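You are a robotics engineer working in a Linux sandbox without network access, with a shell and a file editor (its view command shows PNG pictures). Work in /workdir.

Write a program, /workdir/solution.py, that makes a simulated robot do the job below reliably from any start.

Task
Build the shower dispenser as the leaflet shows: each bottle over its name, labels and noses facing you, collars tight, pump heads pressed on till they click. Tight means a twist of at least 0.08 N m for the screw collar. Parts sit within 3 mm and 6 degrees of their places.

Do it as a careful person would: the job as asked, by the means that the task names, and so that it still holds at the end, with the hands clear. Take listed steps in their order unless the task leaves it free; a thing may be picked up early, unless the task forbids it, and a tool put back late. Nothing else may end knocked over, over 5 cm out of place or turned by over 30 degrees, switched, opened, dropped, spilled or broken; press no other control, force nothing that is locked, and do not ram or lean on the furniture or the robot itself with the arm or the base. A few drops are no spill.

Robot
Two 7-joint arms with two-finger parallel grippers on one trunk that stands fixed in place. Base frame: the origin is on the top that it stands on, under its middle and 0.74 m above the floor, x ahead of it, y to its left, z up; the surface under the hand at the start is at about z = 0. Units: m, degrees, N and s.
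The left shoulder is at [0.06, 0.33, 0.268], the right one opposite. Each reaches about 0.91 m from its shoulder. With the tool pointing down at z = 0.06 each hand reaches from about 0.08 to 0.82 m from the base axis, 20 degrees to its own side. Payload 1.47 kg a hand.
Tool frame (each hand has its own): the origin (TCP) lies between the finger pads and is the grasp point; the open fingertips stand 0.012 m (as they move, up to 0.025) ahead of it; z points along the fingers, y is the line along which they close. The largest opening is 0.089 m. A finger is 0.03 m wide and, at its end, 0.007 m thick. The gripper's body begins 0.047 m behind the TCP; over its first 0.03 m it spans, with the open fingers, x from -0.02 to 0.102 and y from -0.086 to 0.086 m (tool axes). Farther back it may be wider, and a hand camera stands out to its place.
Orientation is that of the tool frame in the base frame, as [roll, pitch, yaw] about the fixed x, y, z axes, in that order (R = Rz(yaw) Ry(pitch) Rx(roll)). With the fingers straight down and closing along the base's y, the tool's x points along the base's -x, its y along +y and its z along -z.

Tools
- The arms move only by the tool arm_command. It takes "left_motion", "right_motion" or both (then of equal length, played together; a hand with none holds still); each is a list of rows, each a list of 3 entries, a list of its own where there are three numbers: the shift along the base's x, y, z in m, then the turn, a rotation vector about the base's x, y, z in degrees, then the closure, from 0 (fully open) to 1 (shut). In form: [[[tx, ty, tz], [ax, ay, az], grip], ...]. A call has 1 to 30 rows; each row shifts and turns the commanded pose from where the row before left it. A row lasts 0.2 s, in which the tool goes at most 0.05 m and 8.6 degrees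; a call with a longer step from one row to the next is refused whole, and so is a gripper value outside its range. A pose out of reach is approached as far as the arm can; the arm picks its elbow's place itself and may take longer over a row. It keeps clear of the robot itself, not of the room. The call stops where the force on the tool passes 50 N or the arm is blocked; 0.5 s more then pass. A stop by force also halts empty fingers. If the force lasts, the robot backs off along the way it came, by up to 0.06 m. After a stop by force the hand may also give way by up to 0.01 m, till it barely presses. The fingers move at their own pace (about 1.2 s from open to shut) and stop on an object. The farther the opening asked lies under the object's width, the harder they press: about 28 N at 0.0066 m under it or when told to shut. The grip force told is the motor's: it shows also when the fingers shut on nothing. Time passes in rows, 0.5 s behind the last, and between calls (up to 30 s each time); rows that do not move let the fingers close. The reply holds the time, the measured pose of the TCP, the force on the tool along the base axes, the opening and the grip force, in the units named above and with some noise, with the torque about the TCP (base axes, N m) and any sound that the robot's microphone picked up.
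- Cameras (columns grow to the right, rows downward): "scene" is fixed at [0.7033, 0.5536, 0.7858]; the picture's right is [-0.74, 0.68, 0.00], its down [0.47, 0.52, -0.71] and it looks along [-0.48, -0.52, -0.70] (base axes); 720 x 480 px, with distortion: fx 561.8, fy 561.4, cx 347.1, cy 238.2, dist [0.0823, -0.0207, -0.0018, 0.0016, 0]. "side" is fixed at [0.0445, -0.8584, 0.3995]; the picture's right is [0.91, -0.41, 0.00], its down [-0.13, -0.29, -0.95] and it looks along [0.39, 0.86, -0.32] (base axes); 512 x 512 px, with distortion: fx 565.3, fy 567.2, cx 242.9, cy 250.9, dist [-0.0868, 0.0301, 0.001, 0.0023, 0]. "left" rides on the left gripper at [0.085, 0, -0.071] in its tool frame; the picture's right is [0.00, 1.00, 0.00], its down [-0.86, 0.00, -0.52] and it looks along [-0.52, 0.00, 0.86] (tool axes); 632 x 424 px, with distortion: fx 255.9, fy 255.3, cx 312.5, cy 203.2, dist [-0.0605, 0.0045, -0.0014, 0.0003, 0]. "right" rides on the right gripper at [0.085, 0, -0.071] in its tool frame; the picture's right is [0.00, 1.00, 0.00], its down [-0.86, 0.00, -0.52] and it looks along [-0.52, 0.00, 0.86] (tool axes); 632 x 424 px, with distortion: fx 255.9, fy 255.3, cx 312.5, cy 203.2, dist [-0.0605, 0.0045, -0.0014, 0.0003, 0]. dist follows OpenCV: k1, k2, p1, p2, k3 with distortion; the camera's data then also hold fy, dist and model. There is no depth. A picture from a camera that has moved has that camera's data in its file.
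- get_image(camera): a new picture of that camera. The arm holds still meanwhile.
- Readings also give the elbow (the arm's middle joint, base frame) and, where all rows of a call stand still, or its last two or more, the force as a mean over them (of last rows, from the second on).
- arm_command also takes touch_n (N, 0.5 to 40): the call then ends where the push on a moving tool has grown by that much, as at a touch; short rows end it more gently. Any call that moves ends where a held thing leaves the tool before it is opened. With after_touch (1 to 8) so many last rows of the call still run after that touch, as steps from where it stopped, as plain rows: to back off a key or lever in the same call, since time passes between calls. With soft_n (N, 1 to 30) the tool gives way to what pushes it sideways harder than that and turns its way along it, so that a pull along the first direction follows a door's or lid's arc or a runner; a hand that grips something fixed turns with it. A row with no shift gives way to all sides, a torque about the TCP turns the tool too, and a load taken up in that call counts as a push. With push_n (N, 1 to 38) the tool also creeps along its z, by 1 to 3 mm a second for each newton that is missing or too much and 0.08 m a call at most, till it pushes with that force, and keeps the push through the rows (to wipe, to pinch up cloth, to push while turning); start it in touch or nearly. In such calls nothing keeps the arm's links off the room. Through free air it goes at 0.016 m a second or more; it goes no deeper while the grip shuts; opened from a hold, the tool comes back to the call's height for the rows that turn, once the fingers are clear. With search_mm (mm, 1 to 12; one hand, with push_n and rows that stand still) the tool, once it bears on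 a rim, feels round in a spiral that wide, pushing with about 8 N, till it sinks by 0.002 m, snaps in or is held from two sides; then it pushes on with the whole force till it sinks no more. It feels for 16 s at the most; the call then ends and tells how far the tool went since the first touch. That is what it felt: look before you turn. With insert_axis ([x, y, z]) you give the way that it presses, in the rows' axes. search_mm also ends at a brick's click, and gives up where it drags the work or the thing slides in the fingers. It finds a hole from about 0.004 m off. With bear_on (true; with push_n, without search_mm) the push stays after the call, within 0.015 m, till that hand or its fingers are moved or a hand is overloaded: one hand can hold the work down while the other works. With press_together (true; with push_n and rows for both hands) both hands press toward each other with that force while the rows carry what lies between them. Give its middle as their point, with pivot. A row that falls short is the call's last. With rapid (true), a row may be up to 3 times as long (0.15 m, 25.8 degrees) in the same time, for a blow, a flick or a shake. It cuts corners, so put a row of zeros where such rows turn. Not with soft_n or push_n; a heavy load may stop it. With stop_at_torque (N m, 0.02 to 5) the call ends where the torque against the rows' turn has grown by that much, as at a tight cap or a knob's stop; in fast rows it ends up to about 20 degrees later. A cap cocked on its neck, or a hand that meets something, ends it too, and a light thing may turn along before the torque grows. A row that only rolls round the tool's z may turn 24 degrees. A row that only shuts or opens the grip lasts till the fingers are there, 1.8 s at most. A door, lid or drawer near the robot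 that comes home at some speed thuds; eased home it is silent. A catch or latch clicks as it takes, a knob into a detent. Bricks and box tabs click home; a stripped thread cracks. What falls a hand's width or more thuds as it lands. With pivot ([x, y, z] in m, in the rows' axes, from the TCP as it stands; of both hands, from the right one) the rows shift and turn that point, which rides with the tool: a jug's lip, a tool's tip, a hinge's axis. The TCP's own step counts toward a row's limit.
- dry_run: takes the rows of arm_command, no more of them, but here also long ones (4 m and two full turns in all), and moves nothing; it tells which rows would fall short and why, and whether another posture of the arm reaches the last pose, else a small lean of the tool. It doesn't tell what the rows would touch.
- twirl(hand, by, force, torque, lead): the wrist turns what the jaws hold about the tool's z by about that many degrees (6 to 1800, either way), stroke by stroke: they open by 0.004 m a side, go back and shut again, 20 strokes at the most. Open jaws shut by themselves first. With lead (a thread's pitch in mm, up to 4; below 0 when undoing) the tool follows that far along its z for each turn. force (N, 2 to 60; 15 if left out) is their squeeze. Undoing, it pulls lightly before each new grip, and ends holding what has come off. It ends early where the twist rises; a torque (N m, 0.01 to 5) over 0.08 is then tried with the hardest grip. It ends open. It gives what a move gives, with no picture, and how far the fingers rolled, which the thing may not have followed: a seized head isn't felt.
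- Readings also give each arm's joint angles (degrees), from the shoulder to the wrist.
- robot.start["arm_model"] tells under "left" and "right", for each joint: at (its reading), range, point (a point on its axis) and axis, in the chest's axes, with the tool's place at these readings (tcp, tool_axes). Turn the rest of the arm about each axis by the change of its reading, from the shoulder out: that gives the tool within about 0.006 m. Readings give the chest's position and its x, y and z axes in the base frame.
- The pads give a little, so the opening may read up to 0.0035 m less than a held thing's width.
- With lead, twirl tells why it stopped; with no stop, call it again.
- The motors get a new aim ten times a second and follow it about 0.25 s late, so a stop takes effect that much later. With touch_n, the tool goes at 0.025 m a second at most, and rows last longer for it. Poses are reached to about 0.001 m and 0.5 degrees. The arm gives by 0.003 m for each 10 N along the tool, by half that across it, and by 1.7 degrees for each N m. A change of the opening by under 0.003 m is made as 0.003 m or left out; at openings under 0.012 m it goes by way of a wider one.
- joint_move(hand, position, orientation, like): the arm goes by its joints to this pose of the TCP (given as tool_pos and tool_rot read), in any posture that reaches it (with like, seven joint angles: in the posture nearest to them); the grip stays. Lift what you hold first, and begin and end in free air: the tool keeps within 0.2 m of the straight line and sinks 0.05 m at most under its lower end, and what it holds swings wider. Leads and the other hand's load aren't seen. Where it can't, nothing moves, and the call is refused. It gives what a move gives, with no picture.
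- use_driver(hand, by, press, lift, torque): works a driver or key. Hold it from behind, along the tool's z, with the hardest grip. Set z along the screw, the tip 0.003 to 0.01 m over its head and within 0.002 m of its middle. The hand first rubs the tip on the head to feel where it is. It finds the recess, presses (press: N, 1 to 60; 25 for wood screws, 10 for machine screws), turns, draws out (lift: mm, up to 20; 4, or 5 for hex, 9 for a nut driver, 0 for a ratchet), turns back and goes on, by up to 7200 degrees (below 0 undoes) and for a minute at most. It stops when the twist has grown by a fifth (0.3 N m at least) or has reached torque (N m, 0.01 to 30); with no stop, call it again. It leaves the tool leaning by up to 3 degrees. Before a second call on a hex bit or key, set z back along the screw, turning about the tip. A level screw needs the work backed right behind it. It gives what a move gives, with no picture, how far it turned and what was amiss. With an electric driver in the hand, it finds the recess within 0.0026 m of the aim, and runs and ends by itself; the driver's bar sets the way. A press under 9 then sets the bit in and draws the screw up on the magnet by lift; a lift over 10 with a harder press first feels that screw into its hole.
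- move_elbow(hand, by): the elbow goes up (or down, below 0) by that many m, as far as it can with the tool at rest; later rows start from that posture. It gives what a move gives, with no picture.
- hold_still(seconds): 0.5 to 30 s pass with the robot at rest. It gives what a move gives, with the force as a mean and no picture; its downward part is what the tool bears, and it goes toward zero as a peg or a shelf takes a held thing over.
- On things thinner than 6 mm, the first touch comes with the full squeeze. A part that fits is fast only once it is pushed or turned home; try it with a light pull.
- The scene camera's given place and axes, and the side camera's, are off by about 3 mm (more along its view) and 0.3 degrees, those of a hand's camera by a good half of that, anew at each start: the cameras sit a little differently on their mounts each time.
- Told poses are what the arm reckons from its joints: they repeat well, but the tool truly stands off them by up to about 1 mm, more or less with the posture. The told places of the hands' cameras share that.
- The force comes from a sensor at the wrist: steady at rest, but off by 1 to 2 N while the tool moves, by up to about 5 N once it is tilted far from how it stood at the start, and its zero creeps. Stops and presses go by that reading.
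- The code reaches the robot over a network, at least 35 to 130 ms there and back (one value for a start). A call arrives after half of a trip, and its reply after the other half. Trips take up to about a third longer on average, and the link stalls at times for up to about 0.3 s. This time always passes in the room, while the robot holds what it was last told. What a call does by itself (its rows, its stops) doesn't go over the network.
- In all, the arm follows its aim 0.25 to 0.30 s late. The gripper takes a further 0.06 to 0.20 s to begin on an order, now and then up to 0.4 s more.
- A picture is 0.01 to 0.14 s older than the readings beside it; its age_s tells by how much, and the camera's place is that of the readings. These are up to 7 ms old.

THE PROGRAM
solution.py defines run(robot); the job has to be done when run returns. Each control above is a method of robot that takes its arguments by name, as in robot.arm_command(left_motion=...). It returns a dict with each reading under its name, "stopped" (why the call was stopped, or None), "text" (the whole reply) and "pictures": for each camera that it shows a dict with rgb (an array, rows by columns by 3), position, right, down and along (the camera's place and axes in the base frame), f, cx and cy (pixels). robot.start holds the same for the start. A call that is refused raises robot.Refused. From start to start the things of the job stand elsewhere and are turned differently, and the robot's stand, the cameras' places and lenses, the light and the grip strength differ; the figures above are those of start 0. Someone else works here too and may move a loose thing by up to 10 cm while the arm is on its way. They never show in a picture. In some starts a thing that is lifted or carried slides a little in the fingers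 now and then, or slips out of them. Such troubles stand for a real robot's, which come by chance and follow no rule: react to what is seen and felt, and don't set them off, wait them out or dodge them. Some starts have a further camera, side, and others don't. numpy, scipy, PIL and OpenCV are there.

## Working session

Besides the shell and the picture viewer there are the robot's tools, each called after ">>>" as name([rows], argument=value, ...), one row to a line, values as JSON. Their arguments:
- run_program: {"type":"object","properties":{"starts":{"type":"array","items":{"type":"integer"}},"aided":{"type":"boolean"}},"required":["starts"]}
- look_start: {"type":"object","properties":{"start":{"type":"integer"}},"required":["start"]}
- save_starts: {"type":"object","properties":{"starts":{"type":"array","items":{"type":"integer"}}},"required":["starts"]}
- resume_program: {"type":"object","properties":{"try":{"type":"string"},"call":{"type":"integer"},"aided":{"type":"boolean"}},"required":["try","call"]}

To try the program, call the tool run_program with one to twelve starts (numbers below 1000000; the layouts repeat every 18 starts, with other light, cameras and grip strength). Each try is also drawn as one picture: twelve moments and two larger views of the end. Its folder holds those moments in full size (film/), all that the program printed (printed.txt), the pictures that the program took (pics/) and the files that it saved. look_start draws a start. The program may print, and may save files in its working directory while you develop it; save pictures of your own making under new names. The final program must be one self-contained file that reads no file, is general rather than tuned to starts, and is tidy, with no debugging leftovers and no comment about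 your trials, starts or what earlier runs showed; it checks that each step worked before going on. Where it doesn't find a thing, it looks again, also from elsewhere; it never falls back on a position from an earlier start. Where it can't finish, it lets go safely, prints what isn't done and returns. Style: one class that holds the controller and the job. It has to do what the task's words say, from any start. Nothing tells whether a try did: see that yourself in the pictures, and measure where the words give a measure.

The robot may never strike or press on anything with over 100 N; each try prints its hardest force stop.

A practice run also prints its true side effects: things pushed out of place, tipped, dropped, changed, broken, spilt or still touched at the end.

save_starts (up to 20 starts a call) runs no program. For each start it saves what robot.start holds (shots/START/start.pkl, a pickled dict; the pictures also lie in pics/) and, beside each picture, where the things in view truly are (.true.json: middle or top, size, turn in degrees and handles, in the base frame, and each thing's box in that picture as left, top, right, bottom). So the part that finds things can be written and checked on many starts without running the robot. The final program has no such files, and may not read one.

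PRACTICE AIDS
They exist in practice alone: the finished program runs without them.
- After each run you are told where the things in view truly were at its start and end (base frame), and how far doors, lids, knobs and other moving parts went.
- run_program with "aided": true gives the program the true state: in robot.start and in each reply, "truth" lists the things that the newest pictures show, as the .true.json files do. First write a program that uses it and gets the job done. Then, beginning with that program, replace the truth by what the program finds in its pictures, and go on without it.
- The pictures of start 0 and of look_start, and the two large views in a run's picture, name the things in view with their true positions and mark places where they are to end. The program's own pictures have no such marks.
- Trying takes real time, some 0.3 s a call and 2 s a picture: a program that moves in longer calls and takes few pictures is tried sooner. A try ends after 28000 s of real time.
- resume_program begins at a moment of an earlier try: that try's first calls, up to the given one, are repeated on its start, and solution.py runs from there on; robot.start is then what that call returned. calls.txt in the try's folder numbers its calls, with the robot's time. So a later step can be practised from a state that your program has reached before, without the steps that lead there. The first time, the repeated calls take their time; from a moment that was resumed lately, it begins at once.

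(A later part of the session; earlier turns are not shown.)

>>> run_program(starts=[141,144,149,150,151,152,153,154,155,156,157,158], aided=true)

```text
start 141: the program ran to its end; ended at 1567 s after 687 calls; force stops 0; side effects: none; picture: runs/025_start141/film.png
truly, at the start (base frame, m): slate holder middle [0.242, 0.046, 0.068], turned -89.0 degrees; square green bottle middle [0.379, 0.314, 0.068], turned 17.0 degrees; square cream bottle middle [0.385, 0.402, 0.068], turned 48.0 degrees; square brown bottle middle [0.326, 0.218, 0.076], turned 90.0 degrees; locking bar middle [0.215, 0.34, 0.02], turned -90.0 degrees; dip-tube pump middle [0.34, -0.175, 0.088], turned -90.0 degrees; dip-tube pump middle [0.34, -0.23, 0.088], turned -90.0 degrees; dip-tube pump middle [0.34, -0.285, 0.088], turned -90.0 degrees; screw collar middle [0.294, -0.142, 0.019], turned 157.0 degrees; pump head middle [0.201, -0.139, 0.019], turned -145.0 degrees; screw collar middle [0.376, -0.329, 0.016], turned 94.0 degrees; pump head middle [0.363, -0.125, 0.011], turned -98.0 degrees; screw collar middle [0.208, -0.253, 0.019], turned -102.0 degrees; pump head middle [0.228, -0.308, 0.019], turned -171.0 degrees; dispenser leaflet middle [0.511, 0.027, 0.133], turned -91.0 degrees; yellow t-shirt middle [0.506, -0.392, 0.031], its own corners (two of the hem, then the upper outer ends) [[0.474, -0.403, 0.009], [0.5, -0.41, 0.001], [0.564, -0.478, 0.001], [0.479, -0.292, 0.002]], the middle of its top edge [0.549, -0.375, 0.002], 22% lying open
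truly, at the end (base frame, m): slate holder middle [0.242, 0.046, 0.068], turned -89.0 degrees; square green bottle middle [0.24, 0.112, 0.082], turned -89.0 degrees; square cream bottle middle [0.242, 0.046, 0.082], turned -89.0 degrees; square brown bottle middle [0.243, -0.02, 0.082], turned -89.0 degrees; locking bar middle [0.241, 0.046, 0.125], turned 91.0 degrees; dip-tube pump middle [0.241, 0.112, 0.107], turned 96.0 degrees; dip-tube pump middle [0.242, 0.045, 0.107], turned -94.0 degrees; dip-tube pump middle [0.243, -0.02, 0.107], turned -14.0 degrees; screw collar middle [0.242, 0.046, 0.143], turned 125.0 degrees; pump head middle [0.226, 0.112, 0.184], turned -89.0 degrees; screw collar middle [0.24, 0.112, 0.143], turned -48.0 degrees; pump head middle [0.226, 0.045, 0.184], turned -89.0 degrees; screw collar middle [0.243, -0.02, 0.143], turned -177.0 degrees; pump head middle [0.227, -0.021, 0.184], turned -88.0 degrees; bottle board middle [0.26, 0.34, 0.008], turned -90.0 degrees
The dispenser is built.

start 144: the program ran to its end; ended at 1397 s after 623 calls; force stops 0; side effects: none; picture: runs/025_start144/film.png
truly, at the start (base frame, m): slate holder middle [0.345, -0.038, 0.068], turned 179.0 degrees; square green bottle middle [0.402, 0.181, 0.076], turned -54.0 degrees; square cream bottle middle [0.487, 0.262, 0.068], turned -161.0 degrees; square brown bottle middle [0.378, 0.37, 0.076], turned -62.0 degrees; locking bar middle [0.305, 0.29, 0.02], turned -91.0 degrees; dip-tube pump middle [0.44, -0.225, 0.088], turned -90.0 degrees; dip-tube pump middle [0.44, -0.28, 0.088], turned -90.0 degrees; dip-tube pump middle [0.44, -0.335, 0.088], turned -90.0 degrees; screw collar middle [0.382, -0.194,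 0.019], turned -151.0 degrees; pump head middle [0.302, -0.225, 0.019], turned -90.0 degrees; screw collar middle [0.377, -0.29, 0.019], turned 87.0 degrees; pump head middle [0.308, -0.298, 0.019], turned 53.0 degrees; screw collar middle [0.377, -0.355, 0.019], turned 168.0 degrees; pump head middle [0.281, -0.397, 0.011], turned -17.0 degrees; pump board middle [0.37, -0.28, 0.065], turned -90.0 degrees; dispenser leaflet middle [0.618, -0.016, 0.133], turned -92.0 degrees
truly, at the end (base frame, m): slate holder middle [0.285, 0.008, 0.068], turned -89.0 degrees; square green bottle middle [0.284, 0.074, 0.082], turned -89.0 degrees; square cream bottle middle [0.286, 0.008, 0.082], turned -89.0 degrees; square brown bottle middle [0.286, -0.058, 0.082], turned -89.0 degrees; locking bar middle [0.285, 0.007, 0.125], turned 91.0 degrees; dip-tube pump middle [0.283, 0.073, 0.107], turned 21.0 degrees; dip-tube pump middle [0.286, 0.008, 0.107], turned 38.0 degrees; dip-tube pump middle [0.287, -0.058, 0.107], turned -168.0 degrees; screw collar middle [0.284, 0.074, 0.143], turned -13.0 degrees; pump head middle [0.268, 0.073, 0.184], turned -89.0 degrees; screw collar middle [0.286, 0.008, 0.143], turned 116.0 degrees; pump head middle [0.271, 0.008, 0.184], turned -89.0 degrees; screw collar middle [0.286, -0.058, 0.143], turned 33.0 degrees; pump head middle [0.272, -0.059, 0.184], turned -87.0 degrees
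The dispenser is built.

start 149: the program ran to its end; ended at 1872 s after 851 calls; force stops 0; side effects: none; picture: runs/025_start149/film.png
truly, at the start (base frame, m): slate holder middle [0.281, -0.005, 0.068], turned 29.0 degrees; square green bottle middle [0.441, 0.278, 0.068], turned 21.0 degrees; square cream bottle middle [0.351, 0.411, 0.076], turned -90.0 degrees; square brown bottle middle [0.441, 0.423, 0.068], turned -17.0 degrees; locking bar middle [0.265, 0.326, 0.02], turned -90.0 degrees; dip-tube pump middle [0.39, -0.175, 0.088], turned -90.0 degrees; dip-tube pump middle [0.39, -0.23, 0.088], turned -90.0 degrees; dip-tube pump middle [0.39, -0.285, 0.088], turned -90.0 degrees; screw collar middle [0.32, -0.175, 0.019], turned -90.0 degrees; pump head middle [0.252, -0.175, 0.019], turned -90.0 degrees; screw collar middle [0.32, -0.23, 0.019], turned -90.0 degrees; pump head middle [0.252, -0.23, 0.019], turned -90.0 degrees; screw collar middle [0.334, -0.303, 0.019], turned 140.0 degrees; pump head middle [0.199, -0.337, 0.009], turned -98.0 degrees; pump board middle [0.32, -0.23, 0.065], turned -90.0 degrees; dispenser leaflet middle [0.552, -0.035, 0.133], turned -85.0 degrees
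truly, at the end (base frame, m): slate holder middle [0.308, 0.047, 0.068], turned 90.0 degrees; square green bottle middle [0.309, 0.114, 0.082], turned -90.0 degrees; square cream bottle middle [0.309, 0.048, 0.082], turned -90.0 degrees; square brown bottle middle [0.309, -0.019, 0.082], turned -90.0 degrees; locking bar middle [0.309, 0.048, 0.125], turned -90.0 degrees; dip-tube pump middle [0.309, 0.113, 0.107], turned -62.0 degrees; dip-tube pump middle [0.309, 0.048, 0.107], turned -7.0 degrees; dip-tube pump middle [0.309, -0.018, 0.107], turned 178.0 degrees; screw collar middle [0.309, 0.114, 0.143], turned -91.0 degrees; pump head middle [0.293, 0.113, 0.184], turned -90.0 degrees; screw collar middle [0.309, 0.048, 0.143], turned -91.0 degrees; pump head middle [0.294, 0.048, 0.184], turned -90.0 degrees; screw collar middle [0.309, -0.019, 0.143], turned -102.0 degrees; pump head middle [0.293, -0.018, 0.183], turned -90.0 degrees; bottle board middle [0.31, 0.326, 0.008], turned -90.0 degrees
Trouble: the holder isn't where it was.
The dispenser is built.

start 150: the program ran to its end; ended at 1843 s after 886 calls; force stops 0; side effects: none; picture: runs/025_start150/film.png
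truly, at the start (base frame, m): slate holder middle [0.348, -0.059, 0.068], turned -11.0 degrees; square green bottle middle [0.382, 0.271, 0.076], turned -178.0 degrees; square cream bottle middle [0.483, 0.326, 0.068], turned 161.0 degrees; square brown bottle middle [0.514, 0.222, 0.023], turned -96.0 degrees; locking bar middle [0.315, 0.24, 0.02], turned -90.0 degrees; dip-tube pump middle [0.44, -0.275, 0.088], turned -90.0 degrees; dip-tube pump middle [0.44, -0.33, 0.088], turned -90.0 degrees; dip-tube pump middle [0.44, -0.385, 0.088], turned -90.0 degrees; screw collar middle [0.325, -0.223, 0.016], turned 40.0 degrees; pump head middle [0.302, -0.275, 0.019], turned -90.0 degrees; screw collar middle [0.37, -0.33, 0.019], turned -90.0 degrees; pump head middle [0.243, -0.33, 0.008], turned -99.0 degrees; screw collar middle [0.392, -0.432, 0.017], turned 128.0 degrees; pump head middle [0.289, -0.395, 0.019], turned -177.0 degrees; dispenser leaflet middle [0.609, -0.076, 0.133], turned -92.0 degrees; pump board middle [0.37, -0.33, 0.065], turned -90.0 degrees
truly, at the end (base frame, m): slate holder middle [0.401, -0.045, 0.068], turned -90.0 degrees; square green bottle middle [0.4, 0.021, 0.082], turned -90.0 degrees; square cream bottle middle [0.401, -0.045, 0.082], turned -90.0 degrees; square brown bottle middle [0.4, -0.111, 0.082], turned -90.0 degrees; locking bar middle [0.401, -0.045, 0.125], turned 90.0 degrees; dip-tube pump middle [0.4, 0.021, 0.107], turned -19.0 degrees; dip-tube pump middle [0.402, -0.045, 0.107], turned 166.0 degrees; dip-tube pump middle [0.4, -0.11, 0.107], turned 173.0 degrees; screw collar middle [0.4, 0.021, 0.143], turned -44.0 degrees; pump head middle [0.384, 0.021, 0.184], turned -90.0 degrees; screw collar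 middle [0.401, -0.045, 0.143], turned -105.0 degrees; pump head middle [0.385, -0.11, 0.184], turned -90.0 degrees; screw collar middle [0.4, -0.111, 0.143], turned -134.0 degrees; pump head middle [0.386, -0.045, 0.183], turned -90.0 degrees; pump board middle [0.37, -0.33, 0.065], turned -90.0 degrees
Trouble: the hands can't pass the head over.
The dispenser is built.

start 151: the program ran to its end; ended at 1481 s after 657 calls; force stops 0; side effects: none; picture: runs/025_start151/film.png
truly, at the start (base frame, m): slate holder middle [0.305, 0.047, 0.068], turned 100.0 degrees; square green bottle middle [0.327, 0.233, 0.076], turned 102.0 degrees; square cream bottle middle [0.3, 0.425, 0.076], turned -90.0 degrees; square brown bottle middle [0.395, 0.311, 0.068], turned -64.0 degrees; locking bar middle [0.215, 0.34, 0.02], turned -90.0 degrees; dip-tube pump middle [0.34, -0.175, 0.088], turned -90.0 degrees; dip-tube pump middle [0.34, -0.23, 0.088], turned -90.0 degrees; dip-tube pump middle [0.34, -0.285, 0.088], turned -90.0 degrees; screw collar middle [0.27, -0.175, 0.019], turned -90.0 degrees; pump head middle [0.195, -0.158, 0.019], turned -79.0 degrees; screw collar middle [0.27, -0.23, 0.019], turned -90.0 degrees; pump head middle [0.202, -0.23, 0.019], turned -90.0 degrees; screw collar middle [0.291, -0.301, 0.019], turned -30.0 degrees; pump head middle [0.202, -0.285, 0.019], turned -90.0 degrees; dispenser leaflet middle [0.512, 0.006, 0.133], turned -90.0 degrees; pump board middle [0.27, -0.23, 0.065], turned -90.0 degrees
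truly, at the end (base frame, m): slate holder middle [0.317, 0.048, 0.068], turned -90.0 degrees; square green bottle middle [0.317, 0.114, 0.082], turned -90.0 degrees; square cream bottle middle [0.317, 0.047, 0.082], turned -90.0 degrees; square brown bottle middle [0.316, -0.018, 0.082], turned -89.0 degrees; locking bar middle [0.317, 0.048, 0.125], turned -90.0 degrees; dip-tube pump middle [0.317, 0.114, 0.107], turned -9.0 degrees; dip-tube pump middle [0.316, 0.047, 0.107], turned -4.0 degrees; dip-tube pump middle [0.317, -0.019, 0.107], turned -2.0 degrees; screw collar middle [0.317, 0.114, 0.143], turned -45.0 degrees; pump head middle [0.302, 0.114, 0.184], turned -90.0 degrees; screw collar middle [0.317, 0.047, 0.143], turned -43.0 degrees; pump head middle [0.3, 0.047, 0.184], turned -90.0 degrees; screw collar middle [0.316, -0.018, 0.143], turned 17.0 degrees; pump head middle [0.301, -0.019, 0.184], turned -90.0 degrees; bottle board middle [0.26, 0.34, 0.008], turned -90.0 degrees
The dispenser is built.

start 152: the program ran to its end; ended at 1685 s after 722 calls; force stops 0; side effects: none; picture: runs/025_start152/film.png
truly, at the start (base frame, m): slate holder middle [0.352, -0.039, 0.068], turned -153.0 degrees; square green bottle middle [0.495, 0.214, 0.068], turned 55.0 degrees; square cream bottle middle [0.367, 0.17, 0.076], turned -148.0 degrees; square brown bottle middle [0.489, 0.312, 0.068], turned 111.0 degrees; locking bar middle [0.3, 0.234, 0.02], turned -95.0 degrees; dip-tube pump middle [0.44, -0.275, 0.088], turned -90.0 degrees; dip-tube pump middle [0.44, -0.33, 0.088], turned -90.0 degrees; dip-tube pump middle [0.44, -0.385, 0.088], turned -90.0 degrees; screw collar middle [0.374, -0.259, 0.019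], turned 93.0 degrees; pump head middle [0.302, -0.275, 0.019], turned -90.0 degrees; screw collar middle [0.37, -0.33, 0.019], turned -90.0 degrees; pump head middle [0.306, -0.343, 0.019], turned 73.0 degrees; screw collar middle [0.385, -0.422, 0.019], turned -118.0 degrees; pump head middle [0.31, -0.408, 0.02], turned 162.0 degrees; pump board middle [0.37, -0.33, 0.065], turned -90.0 degrees; dispenser leaflet middle [0.618, -0.083, 0.133], turned -92.0 degrees
truly, at the end (base frame, m): slate holder middle [0.352, -0.053, 0.068], turned -89.0 degrees; square green bottle middle [0.351, 0.014, 0.082], turned -88.0 degrees; square cream bottle middle [0.352, -0.053, 0.082], turned -89.0 degrees; square brown bottle middle [0.354, -0.118, 0.082], turned -89.0 degrees; locking bar middle [0.353, -0.053, 0.125], turned 91.0 degrees; dip-tube pump middle [0.351, 0.013, 0.107], turned 6.0 degrees; dip-tube pump middle [0.352, -0.053, 0.107], turned -172.0 degrees; dip-tube pump middle [0.354, -0.118, 0.107], turned 141.0 degrees; screw collar middle [0.354, -0.118, 0.143], turned 46.0 degrees; pump head middle [0.335, 0.013, 0.184], turned -92.0 degrees; screw collar middle [0.351, 0.014, 0.143], turned -131.0 degrees; pump head middle [0.336, -0.053, 0.184], turned -89.0 degrees; screw collar middle [0.352, -0.053, 0.143], turned 95.0 degrees; pump head middle [0.339, -0.118, 0.184], turned -90.0 degrees
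Trouble: the right hand didn't get hold of a collar.
The dispenser is built.

start 153: the program ran to its end; ended at 1384 s after 600 calls; force stops 0; side effects: none; picture: runs/025_start153/film.png
truly, at the start (base frame, m): slate holder middle [0.35, -0.001, 0.068], turned -169.0 degrees; square green bottle middle [0.486, 0.242, 0.068], turned -113.0 degrees; square cream bottle middle [0.411, 0.147, 0.076], turned 34.0 degrees; square brown bottle middle [0.413, 0.33, 0.076], turned 102.0 degrees; locking bar middle [0.315, 0.24, 0.02], turned -90.0 degrees; dip-tube pump middle [0.44, -0.275, 0.088], turned -90.0 degrees; dip-tube pump middle [0.44, -0.33, 0.088], turned -90.0 degrees; dip-tube pump middle [0.44, -0.385, 0.088], turned -90.0 degrees; screw collar middle [0.37, -0.275, 0.019], turned -90.0 degrees; pump head middle [0.302, -0.275, 0.019], turned -90.0 degrees; screw collar middle [0.342, -0.379, 0.019], turned -114.0 degrees; pump head middle [0.302, -0.33, 0.019], turned -90.0 degrees; screw collar middle [0.276, -0.408, 0.019], turned -63.0 degrees; pump head middle [0.285, -0.21, 0.01], turned 167.0 degrees; pump board middle [0.37, -0.33, 0.065], turned -90.0 degrees; dispenser leaflet middle [0.615, -0.085, 0.133], turned -88.0 degrees
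truly, at the end (base frame, m): slate holder middle [0.41, -0.06, 0.068], turned -90.0 degrees; square green bottle middle [0.41, 0.006, 0.082], turned -90.0 degrees; square cream bottle middle [0.41, -0.06, 0.082], turned -91.0 degrees; square brown bottle middle [0.41, -0.126, 0.082], turned -91.0 degrees; locking bar middle [0.411, -0.061, 0.125], turned -90.0 degrees; dip-tube pump middle [0.41, 0.006, 0.107], turned 108.0 degrees; dip-tube pump middle [0.41, -0.06, 0.107], turned 135.0 degrees; dip-tube pump middle [0.41, -0.126, 0.107], turned 133.0 degrees; screw collar middle [0.41, 0.006, 0.143], turned -84.0 degrees; pump head middle [0.394, -0.06, 0.184], turned -90.0 degrees; screw collar middle [0.41, -0.06, 0.143], turned -146.0 degrees; pump head middle [0.394, -0.126, 0.184], turned -90.0 degrees; screw collar middle [0.41, -0.126, 0.143], turned -140.0 degrees; pump head middle [0.394, 0.006, 0.184], turned -90.0 degrees
The dispenser is built.

start 154: the program ran to its end; ended at 1766 s after 738 calls; force stops 0; side effects: none; picture: runs/025_start154/film.png
truly, at the start (base frame, m): slate holder middle [0.29, -0.109, 0.068], turned -91.0 degrees; square green bottle middle [0.475, 0.165, 0.023], turned 119.0 degrees; square cream bottle middle [0.36, 0.267, 0.076], turned -92.0 degrees; square brown bottle middle [0.485, 0.234, 0.023], turned -69.0 degrees; locking bar middle [0.272, 0.185, 0.02], turned -92.0 degrees; dip-tube pump middle [0.39, -0.325, 0.088], turned -90.0 degrees; dip-tube pump middle [0.39, -0.38, 0.088], turned -90.0 degrees; dip-tube pump middle [0.39, -0.435, 0.088], turned -90.0 degrees; screw collar middle [0.326, -0.286, 0.019], turned -27.0 degrees; pump head middle [0.274, -0.289, 0.011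], turned 5.0 degrees; screw collar middle [0.212, -0.322, 0.017], turned -107.0 degrees; pump head middle [0.252, -0.38, 0.019], turned -90.0 degrees; screw collar middle [0.315, -0.487, 0.016], turned 70.0 degrees; pump head middle [0.251, -0.451, 0.019], turned -93.0 degrees; dispenser leaflet middle [0.558, -0.125, 0.133], turned -90.0 degrees; bottle board middle [0.317, 0.184, 0.008], turned -92.0 degrees
truly, at the end (base frame, m): slate holder middle [0.361, -0.094, 0.068], turned -90.0 degrees; square green bottle middle [0.362, -0.028, 0.082], turned -89.0 degrees; square cream bottle middle [0.362, -0.094, 0.082], turned -90.0 degrees; square brown bottle middle [0.362, -0.16, 0.082], turned -91.0 degrees; locking bar middle [0.362, -0.095, 0.125], turned -90.0 degrees; dip-tube pump middle [0.361, -0.028, 0.107], turned -97.0 degrees; dip-tube pump middle [0.361, -0.094, 0.107], turned -28.0 degrees; dip-tube pump middle [0.362, -0.16, 0.107], turned 134.0 degrees; screw collar middle [0.362, -0.028, 0.143], turned 119.0 degrees; pump head middle [0.346, -0.028, 0.184], turned -90.0 degrees; screw collar middle [0.362, -0.16, 0.143], turned -44.0 degrees; pump head middle [0.346, -0.094, 0.184], turned -90.0 degrees; screw collar middle [0.362, -0.094, 0.143], turned -2.0 degrees; pump head middle [0.346, -0.16, 0.184], turned -90.0 degrees; pump board middle [0.32, -0.38, 0.065], turned -90.0 degrees
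The dispenser is built.

start 155: the program ran to its end; ended at 2052 s after 865 calls; force stops 0; side effects: none; picture: runs/025_start155/film.png
truly, at the start (base frame, m): slate holder middle [0.235, 0.104, 0.068], turned -100.0 degrees; square green bottle middle [0.372, 0.194, 0.023], turned 158.0 degrees; square cream bottle middle [0.36, 0.421, 0.073], turned 135.0 degrees; square brown bottle middle [0.374, 0.34, 0.068], turned 165.0 degrees; locking bar middle [0.215, 0.39, 0.02], turned -90.0 degrees; dip-tube pump middle [0.34, -0.125, 0.088], turned -90.0 degrees; dip-tube pump middle [0.34, -0.18, 0.088], turned -90.0 degrees; dip-tube pump middle [0.34, -0.235, 0.088], turned -90.0 degrees; screw collar middle [0.291, -0.129, 0.019], turned -29.0 degrees; pump head middle [0.197, -0.077, 0.019], turned -144.0 degrees; screw collar middle [0.362, -0.288, 0.016], turned -93.0 degrees; pump head middle [0.149, -0.151, 0.011], turned -78.0 degrees; screw collar middle [0.272, -0.264, 0.019], turned 31.0 degrees; pump head middle [0.189, -0.265, 0.019], turned -41.0 degrees; dispenser leaflet middle [0.513, 0.083, 0.133], turned -89.0 degrees; pump board middle [0.27, -0.18, 0.065], turned -90.0 degrees
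truly, at the end (base frame, m): slate holder middle [0.233, 0.103, 0.068], turned -89.0 degrees; square green bottle middle [0.233, 0.17, 0.082], turned -89.0 degrees; square cream bottle middle [0.233, 0.103, 0.082], turned -88.0 degrees; square brown bottle middle [0.234, 0.038, 0.082], turned -89.0 degrees; locking bar middle [0.233, 0.104, 0.125], turned 90.0 degrees; dip-tube pump middle [0.234, 0.169, 0.107], turned -170.0 degrees; dip-tube pump middle [0.233, 0.103, 0.107], turned 12.0 degrees; dip-tube pump middle [0.233, 0.037, 0.107], turned -168.0 degrees; screw collar middle [0.233, 0.103, 0.143], turned -84.0 degrees; pump head middle [0.218, 0.037, 0.185], turned -90.0 degrees; screw collar middle [0.233, 0.169, 0.143], turned -134.0 degrees; pump head middle [0.218, 0.169, 0.184], turned -90.0 degrees; screw collar middle [0.234, 0.038, 0.143], turned 123.0 degrees; pump head middle [0.217, 0.103, 0.184], turned -90.0 degrees; bottle board middle [0.26, 0.39, 0.008], turned -90.0 degrees
Trouble: the right hand didn't get hold of a collar.
Trouble: the right arm finds no free way.
The dispenser is built.

start 156: the program ran to its end; ended at 1624 s after 716 calls; force stops 0; side effects: none; picture: runs/025_start156/film.png
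truly, at the start (base frame, m): slate holder middle [0.354, -0.097, 0.068], turned 37.0 degrees; square green bottle middle [0.469, 0.083, 0.068], turned 176.0 degrees; square cream bottle middle [0.386, 0.256, 0.076], turned 16.0 degrees; square brown bottle middle [0.369, 0.159, 0.076], turned 96.0 degrees; locking bar middle [0.301, 0.18, 0.02], turned -86.0 degrees; dip-tube pump middle [0.44, -0.325, 0.088], turned -90.0 degrees; dip-tube pump middle [0.44, -0.38, 0.088], turned -90.0 degrees; dip-tube pump middle [0.44, -0.435, 0.088], turned -90.0 degrees; screw collar middle [0.366, -0.247, 0.011], turned 91.0 degrees; pump head middle [0.375, -0.314, 0.019], turned -148.0 degrees; screw collar middle [0.37, -0.38, 0.019], turned -90.0 degrees; pump head middle [0.262, -0.313, 0.011], turned 177.0 degrees; screw collar middle [0.387, -0.464, 0.019], turned -58.0 degrees; pump head middle [0.301, -0.533, 0.011], turned -86.0 degrees; dispenser leaflet middle [0.617, -0.121, 0.133], turned -89.0 degrees; pump board middle [0.37, -0.38, 0.065], turned -90.0 degrees
truly, at the end (base frame, m): slate holder middle [0.218, -0.067, 0.068], turned -91.0 degrees; square green bottle middle [0.22, -0.002, 0.082], turned -91.0 degrees; square cream bottle middle [0.219, -0.066, 0.082], turned -91.0 degrees; square brown bottle middle [0.217, -0.134, 0.082], turned -91.0 degrees; locking bar middle [0.218, -0.067, 0.125], turned 89.0 degrees; dip-tube pump middle [0.219, -0.003, 0.107], turned -20.0 degrees; dip-tube pump middle [0.219, -0.066, 0.107], turned 22.0 degrees; dip-tube pump middle [0.216, -0.134, 0.107], turned 153.0 degrees; screw collar middle [0.22, -0.002, 0.143], turned 165.0 degrees; pump head middle [0.203, -0.066, 0.183], turned -90.0 degrees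; screw collar middle [0.219, -0.066, 0.143], turned -93.0 degrees; pump head middle [0.204, -0.003, 0.184], turned -88.0 degrees; screw collar middle [0.217, -0.134, 0.143], turned -91.0 degrees; pump head middle [0.201, -0.134, 0.184], turned -91.0 degrees; pump board middle [0.37, -0.38, 0.065], turned -90.0 degrees
Trouble: the brown slipped out of the left hand.
The dispenser is built.

start 157: the program ran to its end; ended at 1570 s after 687 calls; force stops 0; side effects: none; picture: runs/025_start157/film.png
truly, at the start (base frame, m): slate holder middle [0.337, 0.086, 0.068], turned 141.0 degrees; square green bottle middle [0.472, 0.28, 0.068], turned 35.0 degrees; square cream bottle middle [0.482, 0.352, 0.068], turned 88.0 degrees; square brown bottle middle [0.42, 0.423, 0.076], turned 170.0 degrees; locking bar middle [0.315, 0.39, 0.02], turned -90.0 degrees; dip-tube pump middle [0.44, -0.125, 0.088], turned -90.0 degrees; dip-tube pump middle [0.44, -0.18, 0.088], turned -90.0 degrees; dip-tube pump middle [0.44, -0.235, 0.088], turned -90.0 degrees; screw collar middle [0.311, -0.079, 0.018], turned 93.0 degrees; pump head middle [0.368, -0.087, 0.019], turned -149.0 degrees; screw collar middle [0.39, -0.182, 0.019], turned -14.0 degrees; pump head middle [0.294, -0.329, 0.011], turned -95.0 degrees; screw collar middle [0.362, -0.254, 0.019], turned 171.0 degrees; pump head middle [0.273, -0.205, 0.019], turned 178.0 degrees; pump board middle [0.37, -0.18, 0.065], turned -90.0 degrees; dispenser leaflet middle [0.623, 0.03, 0.133], turned -89.0 degrees
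truly, at the end (base frame, m): slate holder middle [0.338, 0.115, 0.068], turned -90.0 degrees; square green bottle middle [0.339, 0.181, 0.082], turned -90.0 degrees; square cream bottle middle [0.338, 0.115, 0.082], turned -90.0 degrees; square brown bottle middle [0.338, 0.049, 0.082], turned -89.0 degrees; locking bar middle [0.338, 0.115, 0.125], turned -90.0 degrees; dip-tube pump middle [0.339, 0.18, 0.107], turned 116.0 degrees; dip-tube pump middle [0.337, 0.115, 0.107], turned -2.0 degrees; dip-tube pump middle [0.338, 0.048, 0.107], turned 34.0 degrees; screw collar middle [0.338, 0.049, 0.143], turned 9.0 degrees; pump head middle [0.323, 0.18, 0.184], turned -90.0 degrees; screw collar middle [0.339, 0.181, 0.143], turned 71.0 degrees; pump head middle [0.322, 0.048, 0.183], turned -89.0 degrees; screw collar middle [0.338, 0.115, 0.143], turned 44.0 degrees; pump head middle [0.322, 0.115, 0.184], turned -90.0 degrees; bottle board middle [0.36, 0.39, 0.008], turned -90.0 degrees
Trouble: the right hand didn't get hold of a collar.
The dispenser is built.

start 158: the program ran to its end; ended at 1481 s after 656 calls; force stops 0; side effects: none; picture: runs/025_start158/film.png
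truly, at the start (base frame, m): slate holder middle [0.361, -0.016, 0.068], turned 172.0 degrees; square green bottle middle [0.507, 0.246, 0.062], turned 89.0 degrees; square cream bottle middle [0.49, 0.426, 0.068], turned -25.0 degrees; square brown bottle middle [0.507, 0.358, 0.023], turned 25.0 degrees; locking bar middle [0.313, 0.33, 0.02], turned -90.0 degrees; dip-tube pump middle [0.44, -0.175, 0.088], turned -90.0 degrees; dip-tube pump middle [0.44, -0.23, 0.088], turned -90.0 degrees; dip-tube pump middle [0.44, -0.285, 0.088], turned -90.0 degrees; screw collar middle [0.391, -0.157, 0.019], turned 19.0 degrees; pump head middle [0.302, -0.175, 0.019], turned -90.0 degrees; screw collar middle [0.37, -0.23, 0.019], turned -90.0 degrees; pump head middle [0.291, -0.23, 0.019], turned 19.0 degrees; screw collar middle [0.379, -0.29, 0.019], turned 100.0 degrees; pump head middle [0.303, -0.322, 0.019], turned 98.0 degrees; pump board middle [0.37, -0.23, 0.065], turned -90.0 degrees; dispenser leaflet middle [0.605, 0.04, 0.133], turned -90.0 degrees
truly, at the end (base frame, m): slate holder middle [0.307, 0.045, 0.068], turned -90.0 degrees; square green bottle middle [0.306, 0.111, 0.082], turned -90.0 degrees; square cream bottle middle [0.307, 0.045, 0.082], turned -90.0 degrees; square brown bottle middle [0.307, -0.021, 0.082], turned -91.0 degrees; locking bar middle [0.307, 0.045, 0.125], turned 91.0 degrees; dip-tube pump middle [0.305, 0.11, 0.107], turned -36.0 degrees; dip-tube pump middle [0.307, 0.045, 0.107], turned 49.0 degrees; dip-tube pump middle [0.307, -0.021, 0.107], turned -36.0 degrees; screw collar middle [0.306, 0.111, 0.143], turned 6.0 degrees; pump head middle [0.29, 0.11, 0.185], turned -90.0 degrees; screw collar middle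 [0.307, 0.045, 0.143], turned -88.0 degrees; pump head middle [0.292, 0.045, 0.184], turned -90.0 degrees; screw collar middle [0.307, -0.021, 0.143], turned 68.0 degrees; pump head middle [0.291, -0.021, 0.184], turned -91.0 degrees
The dispenser is built.
```

```bash
cd /workdir && wc -l src/*.py && ls runs | tail -14
```

```text
   150 src/a_geom.py
    31 src/b_colour.py
   196 src/b_shapes.py
    88 src/c_fit.py
    40 src/c_print.py
   273 src/c_search.py
   166 src/d_arm.py
   264 src/e_motion.py
   234 src/f_see.py
   601 src/g_job.py
  2043 total
024_start147
024_start148
025_start141
025_start144
025_start149
025_start150
025_start151
025_start152
025_start153
025_start154
025_start155
025_start156
025_start157
025_start158
```

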